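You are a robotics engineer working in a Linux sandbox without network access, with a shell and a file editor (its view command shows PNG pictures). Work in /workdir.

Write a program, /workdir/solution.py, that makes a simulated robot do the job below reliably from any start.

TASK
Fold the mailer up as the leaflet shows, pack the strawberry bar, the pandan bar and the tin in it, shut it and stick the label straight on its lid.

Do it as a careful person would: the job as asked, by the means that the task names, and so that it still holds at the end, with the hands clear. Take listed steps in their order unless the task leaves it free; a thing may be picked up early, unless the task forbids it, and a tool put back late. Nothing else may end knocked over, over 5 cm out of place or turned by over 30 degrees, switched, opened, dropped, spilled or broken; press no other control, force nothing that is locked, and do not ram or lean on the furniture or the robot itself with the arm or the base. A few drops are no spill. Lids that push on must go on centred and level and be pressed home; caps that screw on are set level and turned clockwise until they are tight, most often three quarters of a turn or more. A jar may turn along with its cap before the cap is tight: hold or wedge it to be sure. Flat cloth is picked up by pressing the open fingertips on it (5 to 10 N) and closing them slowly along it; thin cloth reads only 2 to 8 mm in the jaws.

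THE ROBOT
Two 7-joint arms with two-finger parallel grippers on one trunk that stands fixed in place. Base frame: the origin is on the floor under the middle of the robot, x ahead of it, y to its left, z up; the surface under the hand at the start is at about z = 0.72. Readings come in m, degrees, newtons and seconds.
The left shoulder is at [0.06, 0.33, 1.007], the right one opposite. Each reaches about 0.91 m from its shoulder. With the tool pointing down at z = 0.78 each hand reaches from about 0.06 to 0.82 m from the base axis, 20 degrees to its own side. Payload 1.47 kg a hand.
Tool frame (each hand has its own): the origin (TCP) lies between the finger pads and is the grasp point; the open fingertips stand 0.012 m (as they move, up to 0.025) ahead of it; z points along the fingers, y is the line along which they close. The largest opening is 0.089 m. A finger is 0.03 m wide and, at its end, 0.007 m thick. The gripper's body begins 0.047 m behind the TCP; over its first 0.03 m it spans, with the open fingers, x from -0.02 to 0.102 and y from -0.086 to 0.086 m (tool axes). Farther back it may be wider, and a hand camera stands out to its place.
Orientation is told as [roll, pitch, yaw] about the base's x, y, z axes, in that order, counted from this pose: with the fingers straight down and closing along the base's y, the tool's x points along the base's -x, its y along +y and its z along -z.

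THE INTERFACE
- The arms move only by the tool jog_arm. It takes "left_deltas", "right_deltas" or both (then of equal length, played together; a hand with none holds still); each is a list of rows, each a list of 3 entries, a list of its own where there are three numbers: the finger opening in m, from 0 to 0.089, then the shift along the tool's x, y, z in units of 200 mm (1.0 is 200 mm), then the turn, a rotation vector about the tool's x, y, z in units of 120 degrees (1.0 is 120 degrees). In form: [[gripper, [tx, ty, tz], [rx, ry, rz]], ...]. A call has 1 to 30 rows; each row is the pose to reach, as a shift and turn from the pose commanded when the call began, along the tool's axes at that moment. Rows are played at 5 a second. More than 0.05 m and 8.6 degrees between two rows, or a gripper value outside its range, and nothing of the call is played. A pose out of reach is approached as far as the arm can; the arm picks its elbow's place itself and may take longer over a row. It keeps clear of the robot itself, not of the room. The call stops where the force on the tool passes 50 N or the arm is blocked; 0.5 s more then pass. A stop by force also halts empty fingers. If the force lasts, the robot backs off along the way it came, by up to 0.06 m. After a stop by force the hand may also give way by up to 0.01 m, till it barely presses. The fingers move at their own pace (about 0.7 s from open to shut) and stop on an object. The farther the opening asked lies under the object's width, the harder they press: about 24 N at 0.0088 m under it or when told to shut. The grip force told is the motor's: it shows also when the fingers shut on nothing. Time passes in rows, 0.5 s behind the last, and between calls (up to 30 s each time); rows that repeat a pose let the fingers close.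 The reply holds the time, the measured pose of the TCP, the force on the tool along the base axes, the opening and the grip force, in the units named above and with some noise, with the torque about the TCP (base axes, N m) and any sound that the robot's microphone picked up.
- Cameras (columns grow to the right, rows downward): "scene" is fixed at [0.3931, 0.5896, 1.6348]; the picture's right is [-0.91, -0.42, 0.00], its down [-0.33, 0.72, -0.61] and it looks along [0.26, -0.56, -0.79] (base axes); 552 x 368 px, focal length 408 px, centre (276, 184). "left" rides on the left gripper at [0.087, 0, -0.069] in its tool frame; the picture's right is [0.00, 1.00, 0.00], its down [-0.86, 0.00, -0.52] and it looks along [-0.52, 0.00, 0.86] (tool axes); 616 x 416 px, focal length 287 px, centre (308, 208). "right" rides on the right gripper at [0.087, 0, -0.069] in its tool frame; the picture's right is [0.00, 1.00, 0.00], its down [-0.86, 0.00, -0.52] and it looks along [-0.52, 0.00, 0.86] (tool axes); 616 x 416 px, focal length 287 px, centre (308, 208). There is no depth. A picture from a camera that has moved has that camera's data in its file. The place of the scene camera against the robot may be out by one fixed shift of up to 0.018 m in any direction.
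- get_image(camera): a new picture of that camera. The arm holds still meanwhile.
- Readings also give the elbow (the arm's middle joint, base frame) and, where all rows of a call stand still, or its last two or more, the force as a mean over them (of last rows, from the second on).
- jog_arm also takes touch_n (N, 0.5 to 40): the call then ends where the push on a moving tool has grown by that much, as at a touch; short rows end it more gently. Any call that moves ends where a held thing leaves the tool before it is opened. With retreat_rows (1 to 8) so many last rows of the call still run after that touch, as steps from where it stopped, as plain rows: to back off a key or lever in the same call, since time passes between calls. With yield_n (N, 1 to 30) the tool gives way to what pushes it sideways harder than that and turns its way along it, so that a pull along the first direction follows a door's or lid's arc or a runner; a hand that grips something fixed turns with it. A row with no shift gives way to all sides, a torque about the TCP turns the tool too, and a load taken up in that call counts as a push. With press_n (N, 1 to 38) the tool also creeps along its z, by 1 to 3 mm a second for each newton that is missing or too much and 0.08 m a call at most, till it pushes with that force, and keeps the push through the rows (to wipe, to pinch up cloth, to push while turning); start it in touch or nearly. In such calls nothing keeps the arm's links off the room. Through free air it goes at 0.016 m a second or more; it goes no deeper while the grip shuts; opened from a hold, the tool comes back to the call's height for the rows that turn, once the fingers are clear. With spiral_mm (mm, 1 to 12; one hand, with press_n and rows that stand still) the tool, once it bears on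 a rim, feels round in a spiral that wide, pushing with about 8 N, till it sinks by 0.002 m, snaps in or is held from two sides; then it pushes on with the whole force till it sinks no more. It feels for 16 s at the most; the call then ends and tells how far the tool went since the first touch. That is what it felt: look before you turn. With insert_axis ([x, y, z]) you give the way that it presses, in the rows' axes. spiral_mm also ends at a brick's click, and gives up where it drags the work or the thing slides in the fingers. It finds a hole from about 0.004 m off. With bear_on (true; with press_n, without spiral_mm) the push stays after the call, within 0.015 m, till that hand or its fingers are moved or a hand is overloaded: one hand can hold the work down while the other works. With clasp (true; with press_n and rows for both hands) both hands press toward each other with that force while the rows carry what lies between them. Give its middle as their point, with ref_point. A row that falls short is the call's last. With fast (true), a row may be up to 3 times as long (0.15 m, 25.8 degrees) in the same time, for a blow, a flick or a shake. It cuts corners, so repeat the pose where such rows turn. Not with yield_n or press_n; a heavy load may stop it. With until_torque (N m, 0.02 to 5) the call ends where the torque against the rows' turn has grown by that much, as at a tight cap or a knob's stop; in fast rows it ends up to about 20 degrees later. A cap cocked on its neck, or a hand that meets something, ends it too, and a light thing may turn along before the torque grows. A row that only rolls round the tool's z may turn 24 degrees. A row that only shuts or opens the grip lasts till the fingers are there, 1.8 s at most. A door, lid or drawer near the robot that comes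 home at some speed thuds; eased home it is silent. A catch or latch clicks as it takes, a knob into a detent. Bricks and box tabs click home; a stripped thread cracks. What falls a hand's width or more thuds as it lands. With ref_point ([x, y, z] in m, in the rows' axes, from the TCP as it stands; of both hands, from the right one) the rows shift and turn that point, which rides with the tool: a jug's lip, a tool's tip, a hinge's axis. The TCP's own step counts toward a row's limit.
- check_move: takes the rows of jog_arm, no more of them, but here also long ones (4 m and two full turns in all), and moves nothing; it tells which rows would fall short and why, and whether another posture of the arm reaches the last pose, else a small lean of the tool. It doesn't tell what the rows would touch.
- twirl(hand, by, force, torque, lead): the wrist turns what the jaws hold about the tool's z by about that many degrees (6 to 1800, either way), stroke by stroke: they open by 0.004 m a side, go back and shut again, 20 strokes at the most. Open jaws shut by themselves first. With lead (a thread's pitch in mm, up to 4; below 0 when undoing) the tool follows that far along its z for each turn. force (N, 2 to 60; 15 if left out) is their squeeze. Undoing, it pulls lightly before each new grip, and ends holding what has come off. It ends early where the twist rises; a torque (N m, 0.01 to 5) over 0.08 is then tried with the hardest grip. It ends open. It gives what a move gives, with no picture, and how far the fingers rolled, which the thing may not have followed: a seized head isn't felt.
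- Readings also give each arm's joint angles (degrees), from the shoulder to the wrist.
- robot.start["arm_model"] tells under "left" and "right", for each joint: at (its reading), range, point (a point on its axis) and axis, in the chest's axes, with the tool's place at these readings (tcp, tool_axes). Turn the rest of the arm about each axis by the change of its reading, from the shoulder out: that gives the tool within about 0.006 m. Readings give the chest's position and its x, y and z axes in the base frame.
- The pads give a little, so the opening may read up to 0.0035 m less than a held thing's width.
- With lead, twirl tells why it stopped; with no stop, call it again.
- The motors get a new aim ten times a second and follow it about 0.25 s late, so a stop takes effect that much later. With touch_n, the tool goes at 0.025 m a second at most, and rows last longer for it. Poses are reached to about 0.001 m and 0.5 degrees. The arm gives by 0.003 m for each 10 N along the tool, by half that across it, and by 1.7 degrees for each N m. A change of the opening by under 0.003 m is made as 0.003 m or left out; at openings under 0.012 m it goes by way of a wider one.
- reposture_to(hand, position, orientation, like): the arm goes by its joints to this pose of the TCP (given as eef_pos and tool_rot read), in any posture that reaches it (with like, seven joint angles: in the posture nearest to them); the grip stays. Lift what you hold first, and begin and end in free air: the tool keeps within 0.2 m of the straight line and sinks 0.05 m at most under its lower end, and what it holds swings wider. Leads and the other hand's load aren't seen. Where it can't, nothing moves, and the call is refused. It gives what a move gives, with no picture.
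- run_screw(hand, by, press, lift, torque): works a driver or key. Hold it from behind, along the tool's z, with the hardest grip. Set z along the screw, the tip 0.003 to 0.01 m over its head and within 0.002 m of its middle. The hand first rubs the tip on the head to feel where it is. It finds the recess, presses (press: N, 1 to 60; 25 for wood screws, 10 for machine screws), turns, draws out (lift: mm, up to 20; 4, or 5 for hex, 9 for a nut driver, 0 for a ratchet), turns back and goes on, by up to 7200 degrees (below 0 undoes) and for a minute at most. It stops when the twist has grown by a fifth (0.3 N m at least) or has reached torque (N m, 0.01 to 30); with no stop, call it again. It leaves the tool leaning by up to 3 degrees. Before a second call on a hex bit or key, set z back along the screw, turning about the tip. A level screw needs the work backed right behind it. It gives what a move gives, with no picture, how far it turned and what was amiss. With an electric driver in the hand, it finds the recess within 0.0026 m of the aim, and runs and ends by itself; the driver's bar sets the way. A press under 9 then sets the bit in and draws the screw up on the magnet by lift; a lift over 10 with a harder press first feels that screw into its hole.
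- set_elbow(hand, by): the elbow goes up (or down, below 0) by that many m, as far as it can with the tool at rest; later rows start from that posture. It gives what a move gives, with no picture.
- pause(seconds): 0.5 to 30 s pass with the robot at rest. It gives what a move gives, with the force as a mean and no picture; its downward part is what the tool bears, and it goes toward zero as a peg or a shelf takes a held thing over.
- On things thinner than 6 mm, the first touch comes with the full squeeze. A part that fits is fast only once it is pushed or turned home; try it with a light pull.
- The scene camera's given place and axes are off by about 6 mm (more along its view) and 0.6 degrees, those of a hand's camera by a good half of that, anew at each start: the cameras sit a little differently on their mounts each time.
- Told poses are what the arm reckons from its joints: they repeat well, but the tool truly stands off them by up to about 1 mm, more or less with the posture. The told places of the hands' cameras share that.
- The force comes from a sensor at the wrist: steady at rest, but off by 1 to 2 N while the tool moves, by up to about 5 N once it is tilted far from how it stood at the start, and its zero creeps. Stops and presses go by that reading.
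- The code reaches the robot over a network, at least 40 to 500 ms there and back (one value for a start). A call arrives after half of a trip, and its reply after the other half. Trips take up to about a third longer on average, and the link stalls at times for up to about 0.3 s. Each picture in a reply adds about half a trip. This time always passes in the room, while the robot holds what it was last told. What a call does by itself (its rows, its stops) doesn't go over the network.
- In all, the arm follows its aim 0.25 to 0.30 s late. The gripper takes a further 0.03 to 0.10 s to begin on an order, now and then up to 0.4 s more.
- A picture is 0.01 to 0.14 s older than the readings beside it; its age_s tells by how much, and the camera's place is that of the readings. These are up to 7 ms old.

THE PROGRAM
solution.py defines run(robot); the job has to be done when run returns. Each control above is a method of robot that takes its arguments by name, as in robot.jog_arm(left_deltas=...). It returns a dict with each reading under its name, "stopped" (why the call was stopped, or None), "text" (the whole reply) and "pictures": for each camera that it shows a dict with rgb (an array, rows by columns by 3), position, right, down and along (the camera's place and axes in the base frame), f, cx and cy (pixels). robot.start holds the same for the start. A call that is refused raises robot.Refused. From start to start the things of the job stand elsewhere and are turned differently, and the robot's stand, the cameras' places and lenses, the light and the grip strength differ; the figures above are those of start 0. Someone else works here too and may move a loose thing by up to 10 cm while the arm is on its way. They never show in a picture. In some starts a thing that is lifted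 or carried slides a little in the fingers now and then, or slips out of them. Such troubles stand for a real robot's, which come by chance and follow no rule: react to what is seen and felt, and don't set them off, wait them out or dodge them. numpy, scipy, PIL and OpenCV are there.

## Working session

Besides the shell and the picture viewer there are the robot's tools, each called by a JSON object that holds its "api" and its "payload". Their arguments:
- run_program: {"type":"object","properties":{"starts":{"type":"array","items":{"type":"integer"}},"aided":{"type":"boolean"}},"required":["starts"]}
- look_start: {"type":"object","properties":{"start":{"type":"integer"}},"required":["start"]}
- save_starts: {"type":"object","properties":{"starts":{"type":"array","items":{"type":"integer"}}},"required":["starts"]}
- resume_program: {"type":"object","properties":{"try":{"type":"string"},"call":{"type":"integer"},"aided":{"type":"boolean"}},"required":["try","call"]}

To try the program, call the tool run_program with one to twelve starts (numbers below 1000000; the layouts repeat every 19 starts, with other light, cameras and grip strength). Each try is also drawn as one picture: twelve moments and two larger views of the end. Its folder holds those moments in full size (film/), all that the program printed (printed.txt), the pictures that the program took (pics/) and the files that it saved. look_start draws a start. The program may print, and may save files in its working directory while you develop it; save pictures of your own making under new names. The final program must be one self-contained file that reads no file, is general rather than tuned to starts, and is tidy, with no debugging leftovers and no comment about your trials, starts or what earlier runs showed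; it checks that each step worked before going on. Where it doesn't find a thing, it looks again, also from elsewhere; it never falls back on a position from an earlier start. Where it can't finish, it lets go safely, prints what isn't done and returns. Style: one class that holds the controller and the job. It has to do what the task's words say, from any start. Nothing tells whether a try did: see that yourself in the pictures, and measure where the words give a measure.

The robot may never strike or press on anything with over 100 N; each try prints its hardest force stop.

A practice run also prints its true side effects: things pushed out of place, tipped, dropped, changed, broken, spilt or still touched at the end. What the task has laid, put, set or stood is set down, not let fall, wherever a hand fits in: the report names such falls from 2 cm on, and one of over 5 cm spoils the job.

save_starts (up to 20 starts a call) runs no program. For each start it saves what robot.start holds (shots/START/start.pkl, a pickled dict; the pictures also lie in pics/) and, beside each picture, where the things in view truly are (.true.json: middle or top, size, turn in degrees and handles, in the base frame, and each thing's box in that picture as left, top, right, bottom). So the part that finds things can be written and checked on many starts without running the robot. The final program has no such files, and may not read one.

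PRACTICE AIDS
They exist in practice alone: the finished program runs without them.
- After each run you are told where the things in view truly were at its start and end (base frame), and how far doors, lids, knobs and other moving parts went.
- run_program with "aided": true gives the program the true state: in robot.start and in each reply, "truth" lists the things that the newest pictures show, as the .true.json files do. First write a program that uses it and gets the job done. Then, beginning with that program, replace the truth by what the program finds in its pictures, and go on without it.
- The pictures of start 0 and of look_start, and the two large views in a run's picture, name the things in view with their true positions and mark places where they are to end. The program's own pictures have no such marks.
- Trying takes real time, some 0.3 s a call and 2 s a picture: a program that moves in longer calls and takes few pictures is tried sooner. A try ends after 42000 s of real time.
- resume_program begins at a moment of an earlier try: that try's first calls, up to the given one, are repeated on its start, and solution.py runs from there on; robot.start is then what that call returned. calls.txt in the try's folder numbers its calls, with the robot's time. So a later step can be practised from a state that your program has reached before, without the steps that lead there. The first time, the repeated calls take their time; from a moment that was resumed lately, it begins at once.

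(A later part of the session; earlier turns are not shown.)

{"api": "run_program", "payload": {"starts": [80,82,85,86], "aided": true}}

```text
start 80: the program ran to its end; ended at 1321 s after 684 calls; force stops 0; side effects: none; picture: runs/075_start80/film.png
truly, at the start (base frame, m): mailer middle [0.377, -0.013, 0.721], turned -76.0 degrees; strawberry bar middle [0.533, -0.263, 0.735], turned -100.0 degrees; mailer inside top [0.381, -0.012, 0.723], turned -76.0 degrees; pandan bar middle [0.606, -0.274, 0.735], turned -97.0 degrees; tin middle [0.552, -0.375, 0.738], turned -98.0 degrees; label middle [0.566, 0.267, 0.795], turned -106.0 degrees; mailer left outer wall middle [0.347, 0.114, 0.721], turned to -0.0 degrees (shut 90.0, open 0.0); mailer left back ear middle [0.44, 0.12, 0.721], turned to 0.0 degrees (shut 90.0, open 0.0); mailer left wall top middle [0.337, 0.154, 0.721], turned to 0.0 degrees (shut 90.0, open 0.0); mailer back wall middle [0.469, 0.009, 0.721], turned to -0.0 degrees (shut 90.0, open 0.0); mailer left front ear middle [0.26, 0.077, 0.721], turned to -0.0 degrees (shut 90.0, open 0.0); mailer left inner wall middle [0.328, 0.193, 0.721], turned to 0.0 degrees (shut 90.0, open 0.0); mailer right inner wall middle [0.427, -0.22, 0.721], turned to 0.0 degrees (shut 90.0, open 0.0); mailer front wall middle [0.286, -0.035, 0.721], turned to 0.0 degrees (shut 90.0, open 0.0); mailer left lid wing middle [0.532, 0.137, 0.721], turned to 0.0 degrees (shut 90.0, open 0.0); sample board middle [0.557, -0.307, 0.723], turned -98.0 degrees
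truly, at the end (base frame, m): label middle [0.451, -0.042, 0.796], turned -98.0 degrees; barcode reader clear key middle [0.316, 0.538, 0.763], slid to -0.0 (shut 0.0, open 0.002); barcode reader power key middle [0.33, 0.562, 0.763], slid to -0.0 (shut 0.0, open 0.002); barcode reader middle [0.34, 0.54, 0.742], turned -30.0 degrees; sample board middle [0.557, -0.307, 0.723], turned -98.0 degrees; mailer right wall top middle [0.438, -0.114, 0.797], turned to 88.5 degrees (shut 90.0, open 0.0); label feeder middle [0.601, 0.257, 0.757], turned -106.0 degrees; mailer right outer wall middle [0.438, -0.117, 0.759], turned to 89.6 degrees (shut 90.0, open 0.0); mailer right lid wing middle [0.441, -0.106, 0.766], turned to 90.5 degrees (shut 90.0, open 0.0); mailer right inner wall middle [0.439, -0.11, 0.76], turned to 90.9 degrees (shut 90.0, open 0.0); mailer left wall top middle [0.465, 0.064, 0.796], turned to 93.7 degrees (shut 90.0, open 0.0); strawberry wafer multipack middle [0.801, -0.506, 0.977], turned 87.0 degrees; yellow t-shirt middle [0.671, 0.553, 0.752], its own corners (two of the hem, then the upper outer ends) [[0.675, 0.474, 0.721], [0.667, 0.546, 0.721], [0.769, 0.602, 0.721], [0.594, 0.498, 0.721]], the middle of its top edge [0.694, 0.637, 0.725], 21% lying open; mailer left outer wall middle [0.465, 0.068, 0.759], turned to 89.7 degrees (shut 90.0, open 0.0)
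truly, parts that move: mailer left outer wall turns from 90 (shut) to 0 (open) degrees: -0 at the start, -0 to 90.3 on the way, 89.7 at the end; mailer left back ear turns from 90 (shut) to 0 (open) degrees: 0 at the start, -74.5 to 153.7 on the way, 89.5 at the end; mailer left wall top turns from 90 (shut) to 0 (open) degrees: 0 at the start, -0.3 to 98 on the way, 93.7 at the end; mailer back wall turns from 90 (shut) to 0 (open) degrees: -0 at the start, -0 to 161.4 on the way, 90.9 at the end; mailer left front ear turns from 90 (shut) to 0 (open) degrees: -0 at the start, -70.4 to 157.7 on the way, 89.5 at the end; mailer left inner wall turns from 90 (shut) to 0 (open) degrees: 0 at the start, -0.1 to 109.1 on the way, 85.8 at the end; mailer right inner wall turns from 90 (shut) to 0 (open) degrees: 0 at the start, 0 to 109.4 on the way, 90.9 at the end; mailer front wall turns from 90 (shut) to 0 (open) degrees: 0 at the start, 0 to 160.4 on the way, 89.4 at the end
slip [1.  0.6 5. ] 0.86 true centre [ 0.8  0.2 -2.8] t3: F 0.2 0.2 0.0 g 42/18 | 
str [ 6 54 12] -1 t0; pan [  6 -52  12] 0 t0; tin [-9  0 15] 6 t0
lab dabbed g 30.0 lab [  3 -17  76] -89 t2: F 0.8 -0.8 -0.8 g 30/0 |

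start 82: the program ran to its end; ended at 1360 s after 680 calls; force stops 0; side effects: none; picture: runs/075_start82/film.png
truly, at the start (base frame, m): mailer middle [0.401, 0.029, 0.721], turned -77.0 degrees; strawberry bar middle [0.456, -0.284, 0.735], turned -88.0 degrees; mailer inside top [0.405, 0.03, 0.723], turned -77.0 degrees; pandan bar middle [0.53, -0.279, 0.735], turned -85.0 degrees; tin middle [0.499, -0.39, 0.738], turned -86.0 degrees; label middle [0.583, 0.296, 0.795], turned -97.0 degrees; sample board middle [0.489, -0.322, 0.723], turned -86.0 degrees; mailer right inner wall middle [0.447, -0.178, 0.721], turned to 0.0 degrees (shut 90.0, open 0.0); mailer back wall middle [0.493, 0.05, 0.721], turned to -0.0 degrees (shut 90.0, open 0.0); mailer left back ear middle [0.466, 0.162, 0.721], turned to 0.0 degrees (shut 90.0, open 0.0); mailer right wall top middle [0.438, -0.139, 0.721], turned to 0.0 degrees (shut 90.0, open 0.0); mailer left outer wall middle [0.372, 0.157, 0.721], turned to -0.0 degrees (shut 90.0, open 0.0); near empty carton flap middle [0.779, -0.135, 1.004], turned to 212.0 degrees (shut 0.0, open 190.0); mailer lid middle [0.583, 0.07, 0.721], turned to -0.0 degrees (shut 90.0, open 0.0); mailer left lid wing middle [0.558, 0.177, 0.721], turned to 0.0 degrees (shut 90.0, open 0.0); mailer left wall top middle [0.364, 0.197, 0.721], turned to 0.0 degrees (shut 90.0, open 0.0)
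truly, at the end (base frame, m): label middle [0.452, -0.042, 0.796], turned -98.0 degrees; sample board middle [0.489, -0.322, 0.723], turned -86.0 degrees; barcode reader middle [0.34, 0.59, 0.742], turned -30.0 degrees; mailer right wall top middle [0.441, -0.114, 0.796], turned to 92.2 degrees (shut 90.0, open 0.0); label feeder middle [0.62, 0.292, 0.757], turned -97.0 degrees; mailer right outer wall middle [0.441, -0.118, 0.759], turned to 89.6 degrees (shut 90.0, open 0.0); mailer right lid wing middle [0.444, -0.106, 0.766], turned to 90.6 degrees (shut 90.0, open 0.0); mailer left wall top middle [0.465, 0.064, 0.796], turned to 93.6 degrees (shut 90.0, open 0.0); strawberry wafer multipack middle [0.801, -0.456, 0.977], turned 87.0 degrees
truly, parts that move: mailer right inner wall turns from 90 (shut) to 0 (open) degrees: 0 at the start, 0 to 109.9 on the way, 87.2 at the end; mailer back wall turns from 90 (shut) to 0 (open) degrees: -0 at the start, -0 to 160.9 on the way, 90.9 at the end; mailer left back ear turns from 90 (shut) to 0 (open) degrees: 0 at the start, -72.9 to 154.7 on the way, 89.5 at the end; mailer right wall top turns from 90 (shut) to 0 (open) degrees: 0 at the start, -0.3 to 93.5 on the way, 92.2 at the end; mailer left outer wall turns from 90 (shut) to 0 (open) degrees: -0 at the start, -0 to 90.3 on the way, 89.7 at the end; near empty carton flap turns from 0 (shut) to 190 (open) degrees: 212 at the start, 212 to 212 on the way, 212 at the end; mailer lid turns from 90 (shut) to 0 (open) degrees: -0 at the start, -1.2 to 91.5 on the way, 91.5 at the end; mailer left lid wing turns from 90 (shut) to 0 (open) degrees: 0 at the start, -0.3 to 153.7 on the way, 90.2 at the end
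str [ 3 53 12] 0 t0; pan [  6 -52  12] 0 t0; tin [-9 -1 15] 89 t0
lab dabbed g 30.1 lab [  1 -17  76] -90 t2: F 0.7 1.0 -0.6 g 30/0 |

start 85: the program ran to its end; ended at 1247 s after 664 calls; force stops 0; side effects: none; picture: runs/075_start85/film.png
truly, at the start (base frame, m): mailer middle [0.451, 0.027, 0.721], turned -72.0 degrees; strawberry bar middle [0.627, -0.183, 0.735], turned -86.0 degrees; mailer inside top [0.455, 0.028, 0.723], turned -72.0 degrees; pandan bar middle [0.701, -0.176, 0.735], turned -83.0 degrees; tin middle [0.673, -0.287, 0.738], turned -84.0 degrees; label middle [0.662, 0.394, 0.795], turned -97.0 degrees; mailer left wall top middle [0.397, 0.19, 0.721], turned to 0.0 degrees (shut 90.0, open 0.0); mailer left outer wall middle [0.41, 0.151, 0.721], turned to -0.0 degrees (shut 90.0, open 0.0); mailer left inner wall middle [0.384, 0.228, 0.721], turned to 0.0 degrees (shut 90.0, open 0.0); mailer left back ear middle [0.502, 0.166, 0.721], turned to 0.0 degrees (shut 90.0, open 0.0); mailer left front ear middle [0.327, 0.107, 0.721], turned to -0.0 degrees (shut 90.0, open 0.0); mailer left lid wing middle [0.592, 0.19, 0.721], turned to 0.0 degrees (shut 90.0, open 0.0); mailer back wall middle [0.54, 0.057, 0.721], turned to -0.0 degrees (shut 90.0, open 0.0); mailer front wall middle [0.362, -0.003, 0.721], turned to -0.0 degrees (shut 90.0, open 0.0); mailer lid middle [0.628, 0.086, 0.721], turned to -0.0 degrees (shut 90.0, open 0.0); mailer right back ear middle [0.575, -0.053, 0.721], turned to 0.0 degrees (shut 90.0, open 0.0)
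truly, at the end (base frame, m): label middle [0.456, -0.032, 0.796], turned -98.0 degrees; barcode reader middle [0.44, 0.64, 0.742], turned -30.0 degrees; mailer right wall top middle [0.444, -0.103, 0.796], turned to 91.1 degrees (shut 90.0, open 0.0); mailer right outer wall middle [0.444, -0.106, 0.759], turned to 89.6 degrees (shut 90.0, open 0.0); mailer left wall top middle [0.468, 0.076, 0.796], turned to 90.8 degrees (shut 90.0, open 0.0); mailer right lid wing middle [0.448, -0.094, 0.766], turned to 90.9 degrees (shut 90.0, open 0.0); label feeder middle [0.698, 0.389, 0.757], turned -97.0 degrees; mailer left outer wall middle [0.469, 0.079, 0.759], turned to 89.6 degrees (shut 90.0, open 0.0)
truly, parts that move: mailer left wall top turns from 90 (shut) to 0 (open) degrees: 0 at the start, -0.3 to 92 on the way, 90.8 at the end; mailer left outer wall turns from 90 (shut) to 0 (open) degrees: -0 at the start, -0 to 90.3 on the way, 89.6 at the end; mailer left inner wall turns from 90 (shut) to 0 (open) degrees: 0 at the start, 0 to 109.7 on the way, 88.7 at the end; mailer left back ear turns from 90 (shut) to 0 (open) degrees: 0 at the start, -72.7 to 152.6 on the way, 89.5 at the end; mailer left front ear turns from 90 (shut) to 0 (open) degrees: -0 at the start, -68.3 to 153.8 on the way, 89.5 at the end; mailer left lid wing turns from 90 (shut) to 0 (open) degrees: 0 at the start, 0 to 154 on the way, 90.2 at the end; mailer back wall turns from 90 (shut) to 0 (open) degrees: -0 at the start, -0 to 160.9 on the way, 90.9 at the end; mailer front wall turns from 90 (shut) to 0 (open) degrees: -0 at the start, -0 to 159.7 on the way, 89.4 at the end
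look@116 s0.75 err [-0.2  1.2  0.2] back=95(96) lid=2(1) tuck=-0(0) Lbe=-35(-37) Rbe=-40(-37)
str [ 5 53 12] 0 t0; pan [  5 -52  12] 0 t0; tin [-9  0 15] 1 t0
lab dabbed g 30.4 lab [  3 -19  76] -90 t2: F 0.1 -0.4 -0.3 g 30/0 |

start 86: the program ran to its end; ended at 1230 s after 620 calls; force stops 0; side effects: none; picture: runs/075_start86/film.png
truly, at the start (base frame, m): mailer middle [0.504, 0.124, 0.721], turned -88.0 degrees; strawberry bar middle [0.639, -0.143, 0.735], turned -104.0 degrees; mailer inside top [0.508, 0.124, 0.723], turned -88.0 degrees; pandan bar middle [0.711, -0.158, 0.735], turned -101.0 degrees; tin middle [0.652, -0.256, 0.738], turned -102.0 degrees; label middle [0.674, 0.364, 0.795], turned -68.0 degrees; mailer left front ear middle [0.407, 0.236, 0.721], turned to -0.0 degrees (shut 90.0, open 0.0); mailer front wall middle [0.41, 0.121, 0.721], turned to 0.0 degrees (shut 90.0, open 0.0); mailer left outer wall middle [0.499, 0.255, 0.721], turned to -0.0 degrees (shut 90.0, open 0.0); mailer left wall top middle [0.497, 0.296, 0.721], turned to 0.0 degrees (shut 90.0, open 0.0); mailer left inner wall middle [0.496, 0.336, 0.721], turned to 0.0 degrees (shut 90.0, open 0.0); mailer right inner wall middle [0.512, -0.088, 0.721], turned to 0.0 degrees (shut 90.0, open 0.0); mailer left back ear middle [0.592, 0.243, 0.721], turned to 0.0 degrees (shut 90.0, open 0.0); mailer right front ear middle [0.416, 0.005, 0.721], turned to -0.0 degrees (shut 90.0, open 0.0); mailer back wall middle [0.598, 0.128, 0.721], turned to -0.0 degrees (shut 90.0, open 0.0); mailer right wall top middle [0.51, -0.048, 0.721], turned to 0.0 degrees (shut 90.0, open 0.0)
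truly, at the end (base frame, m): label middle [0.674, 0.364, 0.795], turned -68.0 degrees; barcode reader clear key middle [0.416, 0.638, 0.763], slid to -0.0 (shut 0.0, open 0.002); mailer right wall top middle [0.438, -0.115, 0.796], turned to 90.9 degrees (shut 90.0, open 0.0); barcode reader power key middle [0.43, 0.662, 0.763], slid to -0.0 (shut 0.0, open 0.002); barcode reader middle [0.44, 0.64, 0.742], turned -30.0 degrees; mailer right outer wall middle [0.438, -0.118, 0.759], turned to 89.6 degrees (shut 90.0, open 0.0); mailer right lid wing middle [0.441, -0.106, 0.766], turned to 91.0 degrees (shut 90.0, open 0.0); label feeder middle [0.708, 0.378, 0.757], turned -68.0 degrees; mailer left outer wall middle [0.462, 0.068, 0.759], turned to 89.6 degrees (shut 90.0, open 0.0)
truly, parts that move: mailer left front ear turns from 90 (shut) to 0 (open) degrees: -0 at the start, -65.7 to 154.5 on the way, 89.5 at the end; mailer front wall turns from 90 (shut) to 0 (open) degrees: 0 at the start, 0 to 159.1 on the way, 89.3 at the end; mailer left outer wall turns from 90 (shut) to 0 (open) degrees: -0 at the start, -0 to 90.3 on the way, 89.6 at the end; mailer left wall top turns from 90 (shut) to 0 (open) degrees: 0 at the start, -0.2 to 91.7 on the way, 90.5 at the end; mailer left inner wall turns from 90 (shut) to 0 (open) degrees: 0 at the start, -0.1 to 109.3 on the way, 89 at the end; mailer right inner wall turns from 90 (shut) to 0 (open) degrees: 0 at the start, 0 to 109 on the way, 88.5 at the end; mailer left back ear turns from 90 (shut) to 0 (open) degrees: 0 at the start, -73.3 to 151.7 on the way, 89.5 at the end; mailer right front ear turns from 90 (shut) to 0 (open) degrees: -0 at the start, -65.7 to 156.8 on the way, 89.5 at the end
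  !138 refused right it found no way there; nothing moved
str [ 3 53 12] 0 t0; pan [  6 -51  12] 1 t0; tin [-9  1 15] -1 t0
  !605 left hand out of reach, approached as far as the arm can: row 3 (row 3: joint 2, 4 at its end (1 is at the shoulder); short
STOP: F -0.9 -2.1 -0.9 g 30/0 |  | -330 -480 1 -97.0 t0
Trying again: the left arm was stopped on its way.
Trying again: the left arm cannot reach its work.
Giving up: the left arm cannot reach its work. Not done: stick the label on straight.
```

```bash
cd /workdir && ls && wc -l core.py shape.py eye.py see.py fold.py pack.py flow.py && cat mk.sh && cat pack.py
```

```text
__pycache__
core.py
dev.py
dry.py
dry2.py
e1.py
e2.py
e3.py
e4.py
eye.py
fitk.py
flow.py
fold.py
geo.py
job.py
kin.py
lay.pkl
lay.py
lg.py
lib0.py
lib1.py
lib2.py
lk.py
m2.py
mk.sh
model.py
old
pack.py
pics
pn.py
runs
see.py
shape.py
shots
solution.py
st.py
start0
sub.py
sv.py
t1.py
t10.py
t11.py
t12.py
t13.py
t14.py
t15.py
t16.py
t17.py
t18.py
t19.py
t2.py
t20.py
t21.py
t22.py
t23.py
t24.py
t25.py
t26.py
t27.py
t28.py
t29.py
t3.py
t30.py
t31.py
t32.py
t33.py
t34.py
t35.py
t36.py
t4.py
t5.py
t6.py
t7.py
t8.py
t9.py
tools_geo.py
tools_list.py
up.py
v
vis.py
vl.py
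  369 core.py
  204 shape.py
  197 eye.py
  190 see.py
  213 fold.py
  399 pack.py
   85 flow.py
 1657 total
#!/bin/bash
# mk.sh "stage stage next:stop" [run number]
cd /workdir
R=""; [ -n "$2" ] && R=$(basename $(ls -d runs/$2*))
python3 - <<P
core=open('core.py').read(); i=core.index('class Job')
import os
parts=[core[:i],open('shape.py').read(),open('eye.py').read(),'\n\n',core[i:]]+[open(f).read() for f in ('see.py','fold.py','pack.py','flow.py') if os.path.exists(f)]
open('job.py','w').write(''.join(parts))
open('solution.py','w').write(''.join(parts)+open('dev.py').read()+open('st.py').read()+'a,b=%r; STAGES=(ALL+["end"])[ALL.index(a):(ALL+["end"]).index(b)]+[b+":stop"]; RESUME=%r; VERBOSE=${V:-0}\n'%('$1'.split(),'$R'))
if '$R':
    import pickle; print('$R call',pickle.load(open('runs/$R/state_'+'$1'.split()[0]+'.pkl','rb'))['n'])
P
python3 -m py_compile solution.py

    # ---- packing

    def glimpses(self, *ways):
        """The right camera's pictures from those viewpoints that its arm can take."""
        for how in ways:
            if self.posture('right', [viewpoint(*how)])[1] is not None:
                yield self.peer('right', *how)

    def in_mailer(self, place):
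        return within(place, self.place, PANELS['floor'][3])

    def foot(self, place):
        """The height of what a thing lies on."""
        return 3 if self.in_mailer(place) else 6 * within(place, self.board, BOARD)

    def spot(self, item, view, near, reach):
        """Where a thing lies in a view, as (x, y, yaw); None if it is not seen."""
        solid = ITEMS[item].solid
        shape = cv2.convexHull(solid[:, :2].astype(np.float32))[:, 0]
        view.maps['tin'] *= 1 - silhouette(view, self.mailer())
        place, score = search([view], item, ground_points(near, reach, 3, self.table + 20), [shape], [grown(shape, 12)],
                              [0] if solid is TIN else range(0, 180, 6))
        height = self.table + self.foot(place)
        place, support = refine([view], item, lambda v, _: placed([solid], v, height), place, (8, 8, 8), (12, 8, 5, 4))
        self.report_item(item, place, score, support)
        return place if self.in_mailer(place) and score > 0.4 or score + support > 1.15 else None

    def spot_rim(self, view):
        """Where the tin lies in the mailer, or None: it is as brown as the card, and is told by its rim."""
        points = ground_points(self.place, 110, 1, self.table + 28)
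        score = ring_score(view, points, 25)[45:-45, 45:-45]
        self.S(f'ring {score.max():.2f}')
        return points[45:-45, 45:-45].reshape(-1, 3)[score.argmax()] if score.max() > 0.47 else None

    def packed_at(self, item):
        """How far to the left of the mailer's middle a thing lies in it; None if it is not seen there."""
        self.set_frame(self.place)
        for view in self.glimpses(((0, 0, 0), 430, 180, 8, 0), ((0, 0, 0), 430, 160, 4, -12)):
            place, _, support = measure_mailer([view], self.place, self.folds, {}, self.table)
            if support > 0.7:
                self.place = place
                self.set_frame(place)
            place = self.spot_rim(view) if item == 'tin' else self.spot(item, view, self.place, 90)
            if place is not None and self.in_mailer(place):
                return (place - self.place)[:2] @ self.axes[:2, 1]
        return None

    def find(self, item, attempt):
        """Look for a thing on the board and then, from several sides, between it and the mailer."""
        self.set_frame((0, 0, 0))
        for part, camera in ((0, 165), (0.5, -100), (0.5, -140), (1, -60), (0, -110)):
            middle = self.board + part * (self.place - self.board)
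            for view in self.glimpses(((*middle[:2], 0), 430, camera - 10 * attempt, 0, -8)):
                place = self.spot(item, view, middle, 250)
                if place is not None and not self.in_mailer(place):
                    return place
        raise RuntimeError(f'the {item} is not in sight')

    def take(self, item, attempt):
        """Find a thing, look again from just over it until it lies where it was expected, and pick it up."""
        hand, thing = 'right', ITEMS[item]
        place, grip = self.find(item, attempt), None
        for _ in range(5):
            if place is None or self.in_mailer(place):
                break
            yaws = self.board[2] + np.arange(0, 360, 90) if thing.solid is TIN else place[2] + np.array([0, 180])
            grips = [self.grip_for(thing, (*place[:2], yaw)) for yaw in yaws]
            for option in grips:
                if grip and np.linalg.norm(option[0] - grip[0]) < 15 and option[1][:, 0] @ grip[1][:, 0] > 0.95:
                    self.pick_up(item, option, 10 if attempt % 2 else 24)
                    return option
            self.keep_clear_of(placed([thing.solid], place, 0))
            grip = min(grips, key=self.awkwardness)
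            self.approach(hand, [grip], 290)
            self.move(hand, opened(up(grip, 70), thing.width + 24), step=35)
            place = self.spot(item, self.snap(hand), place, 150)
        raise RuntimeError(f'the {item} is not where it was seen')

    def keep_clear_of(self, solids):
        """Move the mailer off from a thing that lies too near it for the hand."""
        if clearance(self.place[None], 1, solids[0], [PICKING_ROOM])[0] < -8:
            self.loose = solids
            try:
                self.make_room('pack', 1)
            finally:
                self.loose = []
            self.park('left')
            self.set_frame((0, 0, 0))

    def awkwardness(self, grip):
        """How ill a grip suits the right arm's joints, and its camera by the mailer and the table's cluttered back."""
        camera = grip[0] + grip[1] @ [112, 0, -90]
        ease = self.posture('right', [self.overhead('right', grip, 290), grip])[0]
        room = clearance(self.place[None], 1, [camera], [(-60, 80, -150, 150)])[0]
        return max(camera[0] - self.edge - 400, 0) + 3 * max(30 - room, 0) + 3 * max(8 - ease, 0) - 0.3 * ease

    def grip_for(self, thing, place):
        """The right hand on a thing, leaning toward the shoulder where that lies far out."""
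        tcp, axes, width = grip = grip_on(thing, place, self.foot(place))
        short = self.overreach('right', up(grip, 70)) / WRIST
        tips = tcp + finger_reach(width) * axes[:, 2] + 12 * np.linalg.norm(short) * Z
        return pose(tips, turn(np.cross(Z, short), np.degrees(1)) @ axes, width)

    def pick_up(self, item, grip, spare):
        hand, width = 'right', grip[2]
        self.move(hand, opened(up(grip, 70), width + spare), opened(up(grip, 36), width + spare))
        if self.touch(hand, opened(grip, width + spare), force=8, step=5):
            raise RuntimeError(f'something is in the way of the fingers at the {item}')
        for opening in (width + 4, width - 3):
            self.move(hand, opened(grip, opening), settle=3)
        self.S('grip', hand)
        self.move(hand, opened(up(grip, 30), width - 3), step=10, carrying=True, settle=3)
        self.S('lifted', hand)
        self.check_grip(item)

    def holds(self, item):
        return -2 < self.opening('right') - ITEMS[item].width < 6

    def check_grip(self, item):
        if not self.holds(item):
            raise RuntimeError(f'the {item} is not in the hand')

    def slip(self, item, grip):
        """How a bar has shifted (x, z) and tipped in the fingers, seen against the grip that took it."""
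        thing, view, hand = ITEMS[item], self.snap('right'), self.measured('right')

        def model(values, _):
            solid = (thing.solid - grip[0]) @ turn(Y, values[2]).T + [values[0], 0, values[1]]
            return [solid @ grip[1] @ hand[1].T + hand[0]]

        view.known[:] = np.abs(np.arange(view.known.shape[1]) - view.centre[0]) < 0.1 * view.focal
        values, support = refine([view], item, model, (0, 0, 0), (2.5, 4, 6), (36, 20, 8, 4))
        self.report_slip(item, grip, values, support, view)
        return values

    def put(self, item, way):
        """Bring a held thing in over the side wall, allowing for how it sits in the fingers, and set it down."""
        hand, thing = 'right', ITEMS[item]
        self.set_frame(self.place)
        down = opened(grip_on(thing, (thing.x, way * BAR_SET, 0), 3), thing.width - 3)
        gate = shifted(down, [-12, -220 - way * BAR_SET, 88])
        self.approach(hand, [gate, up(down, 88), down])
        self.move(hand, gate, carrying=True, settle=1)
        self.check_grip(item)
        if thing.solid is BAR:
            x, z, tip = self.slip(item, grip_on(thing, (0, 0, 0), 0))
            if max(abs(x), abs(z), abs(tip)) > 14:
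                raise RuntimeError(f'the {item} has slid in the fingers')
            level = turn(Y, -max(tip, -3))
            down = down[0] - level @ [x, 0, min(z, 2)], level @ down[1], down[2]
        self.move(hand, shifted(down, [-4, -170, 88]), shifted(down, [-4, 0, 88]), up(down, 72), up(down, 24), step=24,
                  carrying=True, settle=1)
        self.S('low', hand)
        at = self.touch(hand, up(down, thing.lowest), force=6, step=3) or self.aimed(hand)
        self.S(f'down {at[0][2] - down[0][2]:.1f}', hand)
        self.move(hand, opened(up(at, 0.5), thing.width + 6), settle=2)
        if way:
            self.push_astride(way)
        self.back_out()

    def back_out(self):
        here = self.aimed('right')
        self.move('right', shifted(here, -70 * here[1][:, 2]), shifted(here, [-30, 0, 60] - 70 * here[1][:, 2]), step=20)

    def push_astride(self, way):
        """With the fingers still astride a bar, push it to its side wall; the hand rolls to clear that wall."""
        opening = WAFER.width + 6
        path = [pose([-2, way * (BAR_SET + part * (BAR_HOME - BAR_SET) - WAFER.width / 2 - 2 * (part == 0)), 13],
                     tool(180, -7, -way * 31 * part ** 0.7), opening, (0, -way * opening / 2, 0))
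                for part in np.linspace(0, 1, 7)]
        self.move('right', *path, step=8, angle=5, settle=2)
        self.S('pushed', 'right')
        self.move('right', shifted(path[-1], [0, -2 * way, 3]))

    def push_home(self, y, way):
        """Push a bar that lies short of its side wall on with closed fingertips."""
        start, end = (pose([-4, at - way * WAFER.width / 2, 12], tool(180, -7), 0, (0, way * 7, 0))
                      for at in (y - 4 * way, way * BAR_HOME))
        self.approach('right', [shifted(start, [-30, 0, 130]), start])
        self.move('right', shifted(start, [-30, 0, 130]), up(start, 80), up(start, 25))
        if self.touch('right', start, force=6):
            raise RuntimeError('there is no room for the fingers beside the bar')
        self.move('right', end, step=8, settle=2)
        self.move('right', shifted(end, [0, -3 * way, 0]))
        self.back_out()

    def put_back(self, grip):
        """Set the held thing down again where it was taken."""
        hand, held = 'right', opened(grip, grip[2] - 3)
        self.set_frame((0, 0, 0))
        self.approach(hand, [held])
        self.move(hand, up(held, 40), step=30)
        self.move(hand, opened(self.touch(hand, up(held, -4), force=5) or held, grip[2] + 20), settle=2)

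    def pack(self, item, attempt):
        """The bars go along the side walls and the tin between them."""
        way = 0 if item == 'tin' else -sum(self.bar_sides.values()) or 1
        self.park('left')
        y = self.packed_at(item) if attempt else None
        if y is None:
            grip = self.take(item, attempt)
            try:
                self.put(item, way)
            except RuntimeError:
                if self.holds(item) and self.aim['right'][2] < grip[2]:
                    self.put_back(grip)
                raise
            y = self.packed_at(item)
        if y is None:
            self.look()
            raise RuntimeError(f'the {item} is not in the mailer')
        if way and not self.bar_sides:
            way = np.sign(y)
        if way and way * y < BAR_HOME - 7:
            self.push_home(y, way)
            raise RuntimeError(f'the {item} was not in its place')
        self.bar_sides[item] = way

    # ---- shutting

    def fold_wing(self, side):
        self.set_frame(self.place, side)
        near, far = self.near, self.far
        peak = 156 if self.folds.get(near + ' wing', 0) < 70 else 163

        def sweep(angle):
            lean = [np.interp(angle, *np.array(WING_SWEEP).T[[0, i]]) for i in (1, 2)]
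            point = panel_point({'back': 90, 'left wing': angle}, 'left wing', (198, 134, 0))
            return against(point, compass(angle), tool(90, *lean))

        path = [sweep(angle) for angle in np.r_[-22:peak - 10:15, peak]]
        start = shifted(path[0], [0, 25, 60])
        grip = pose(on_lid(0, 'tuck', 22, -35, 0, 1.5), tool(-90, 0, -25))
        self.approach(near, [start, *path[::4], path[-1]])
        self.approach(far, [grip])
        self.move(far, opened(up(grip, 70), 60), opened(grip, 60), step=25)
        self.move(far, grip, settle=2)
        self.move(near, start, path[0], step=30)
        self.move(near, *path[1:5], step=10)
        self.move(near, *path[5:-1], step=10)
        self.move(near, path[-1], step=5, settle=25)
        self.S('peak')
        self.move(near, *path[-2:4:-1], shifted(path[5], [0, 50, 50]), step=15)
        self.let_go_tuck()

    def let_go_tuck(self):
        here = opened(self.aimed(self.far), 50)
        self.move(self.far, here, settle=1)
        self.move(self.far, shifted(here, -75 * here[1][:, 2]))

    def steady_box(self):
        """The near hand bears on its side wall, clear of the wing's way."""
        pin = pose([0, 101.5, 74.5], tool(90, 0, 28))
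        self.approach(self.near, [pin])
        self.move(self.near, shifted(pin, [0, 30, 60]), up(pin, 8), step=45)
        self.hold_down(self.near, pin, 24)

    def crease_tuck(self):
        far = self.far
        bend = [pose(on_lid(0, 'tuck', 44, -56, tuck, 1.5), turn(Y, -tuck) @ tool(-90, 0, -80)) for tuck in range(0, 97, 12)]
        start = opened(shifted(bend[0], [0, -60, 10]), 56)
        self.steady_box()
        self.approach(far, [start, *bend[::4]])
        self.move(far, start, opened(bend[0], 56), step=25)
        self.move(far, bend[0], settle=2)
        self.move(far, *bend[1:], step=12, settle=15)
        self.S('tuck 96', far)
        self.move(far, *bend[-2:4:-1], step=12)
        self.let_go_tuck()
        self.S('tuck rest', far)

    def astride(self, lid, tuck, reach, tilt, opening=None):
        """The front finger's tip on the tuck flap and, unless an opening is given, the other's on the lid."""
        axes = tool(-90, -tilt)
        front = on_lid(lid, 'tuck', reach, -10, tuck)
        if opening is None:
            normal = np.array([cos(lid), 0, sin(lid)])
            opening = (on_lid(lid, 'lid', 0) - front) @ normal / cos(lid - tilt)
        thick = np.interp(lid + tuck - tilt, (80, 100), (6.5, 0))
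        return pose(front, axes, opening, (0, opening / 2 + thick, 0))

    def tuck_in(self):
        near, far = self.near, self.far
        bend = [self.astride(0, tuck, np.interp(tuck, (57, 112), (50, 44)), 0, 80) for tuck in (30, *range(46, 113, 11))]
        swing = [self.astride(lid, 114, 42, 0.45 * lid) for lid in range(0, 63, 6)]
        self.approach(far, [bend[0], bend[-1], swing[-1]])
        self.move(far, up(bend[0], 30), bend[0], step=30)
        self.move(far, *bend[1:5], step=6)
        self.move(far, *bend[5:], step=6)
        self.S('112', far)
        self.move(far, *(self.astride(0, 113, 43, 0, g) for g in (70, 60, 50)), swing[0], step=6)
        self.move(far, *swing[1:4], step=8)
        self.move(far, *swing[4:7], step=8)
        self.move(far, *swing[7:], step=8)
        self.S('60', far)

        def pressing(lid, opening):
            return pose(on_lid(lid, 'lid', 74, -10), tool(-90, np.interp(lid, (60, 90), (-27, -8))), opening, (0, -opening / 2, 0))

        self.move(far, pressing(65, 52), pressing(69, 60), pressing(73, 68), step=4)
        self.S('73', far)
        self.move(far, pressing(80, 72), pressing(86, 72), step=4)
        self.S('86', far)
        self.move(far, pressing(90, 72), step=2, settle=10)
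        self.S('90', far)
        self.move(far, up(pressing(90, 72), 30), shifted(pressing(90, 72), [0, -80, 120]))

    def shut_lid(self):
        self.set_frame(self.place, -1)
        self.crease_tuck()
        self.tuck_in()
        self.let_up(self.near)

    def press_lid(self):
        """Press the lid home, and feel that it has come down level with the walls."""
        self.set_frame(self.place, -1)
        hand, top = self.far, pose([-40, -10, 77], tool(-90))
        self.approach(hand, [top])
        self.move(hand, up(top, 30), step=45, settle=2)
        for force in (10, 18, 26):
            self.touch(hand, up(top, -8), force=force, step=3)
            height = self.actual(hand)[0][2] - top[0][2]
            self.S(f'pressed {height:.1f}', hand)
            self.move(hand, up(top, 30))
            if height < 0:
                return
        raise RuntimeError('the lid does not go down')

    # ---- label

    def peel_label(self):
        """Scoop up the label's free left corner, pinch it and peel the rest off the feeder."""
        hand = 'left'
        at = lambda *how, **more: up(on_label(*how, **more), FEEDER_HEIGHT + 0.6)
        self.park('right')
        self.set_frame((0, 0, 0))
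        self.label = self.find_label([self.peer(hand, (*self.label[:2], FEEDER_HEIGHT), 300, 200, -5)], self.label, 200)
        self.set_frame(self.label)
        under = shifted(at(30), [-17, 0, -17])
        self.approach(hand, [under, at(0), at(0, roll=25)])
        self.move(hand, shifted(under, [-25, 0, 70]), shifted(under, [-20, 0, 0]), step=40)
        self.move(hand, under, shifted(at(30), [-11, 0, -6]), at(30), step=6)
        self.move(hand, at(20), at(10), at(0), settle=2)
        rep(self,'pinch',0)
        self.move(hand, at(0, roll=25), up(at(0, roll=25), 6), step=4, angle=5, carrying=True, settle=1)
        self.move(hand, shifted(at(0, roll=25), [-10, 5, 40]), shifted(at(0, roll=10), [-30, 0, 130]), step=15, carrying=True, settle=3)
        rep(self,'up',0)

    def label_error(self):
        """How the label lies on the lid against its mark: the shift and the turn that would put it there."""
        self.set_frame(self.place)
        view = self.peer('right', (0, LABEL_Y, 77), 300, -90, 8, -20)
        view.known *= 1 - cv2.dilate(silhouette(view, finger_solids(self.measured('left'))), np.ones((19, 19)))
        seen = self.find_label([view], self.place, 60, 'no card', [grown(LABEL, 8)])
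        return LABEL_Y * Y - self.axes.T @ ((seen - self.place) * [1, 1, 0]), self.place[2] - seen[2]

    def lay_label(self):
        """Drape the label on the lid, and lay it anew where it has come to lie off its mark."""
        hand, shift, spin = 'left', LABEL_Y * Y, 0.

        def at(*how, by=(0, 0, 0), **more):
            tcp, axes, opening = shifted(on_label(*how, **more), by)
            return turn(Z, spin) @ tcp + shift + 77.5 * Z, turn(Z, spin) @ axes, opening

        self.set_frame(self.place)
        self.move(hand, at(0, roll=10, by=(22, -22, 130)), step=30, angle=5, carrying=True)
        for _ in range(3):
            self.move(hand, at(0, roll=10, by=(22, -22, 90)), step=15, carrying=True, settle=3)
            self.move(hand, at(0, roll=10, by=(20, -20, 50)), at(0, roll=10, by=(6, -6, 12)), at(0, by=Z), step=8,
                      carrying=True, settle=2)
            rep(self,'laid',0)
            off, askew = self.label_error()
            if np.linalg.norm(off) < 6 and abs(askew) < 2.5:
                break
            shift, spin = LABEL_Y * Y + turn(Z, askew) @ (shift + off - LABEL_Y * Y), spin + askew
        self.leave_label()

    def leave_label(self):
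        """The right hand pins the label while the left one draws its finger out from under it."""
        pin, held = pose([30, LABEL_Y - 33, 78], tool(-90, 8, -20)), self.aimed('left')
        self.move('right', up(pin, 12), step=45)
        self.hold_down('right', pin, 10)
        self.move('left', *(shifted(opened(held, g), g / 2 * held[1][:, 1]) for g in (10, 20, 30)), settle=2)
        held = self.aimed('left')
        self.move('left', shifted(held, [-14, 0, 5]), shifted(held, [-30, 0, 9]), step=5)
        self.move('left', shifted(held, [-60, 30, 100]))
        self.let_up('right')
        self.park('left')
        rep(self,'free',0)

    def press_label(self):
        hand = 'right'
        for x, y in ((0, 0), (0, -1), (1, -1), (1, 0), (1, 1), (0, 1), (-1, -1), (-1, 0), (-1, 1)):
            spot = pose([30.7 * x, LABEL_Y + 33.3 * y, 77], tool(-90))
            self.move(hand, up(spot, 14), up(spot, 3), step=15)
            self.move(hand, up(self.touch(hand, up(spot, -10), force=6, step=2) or spot, -2.5), settle=2)
            self.move(hand, up(spot, 14), step=15)
        rep(self,'dabbed',0)
```

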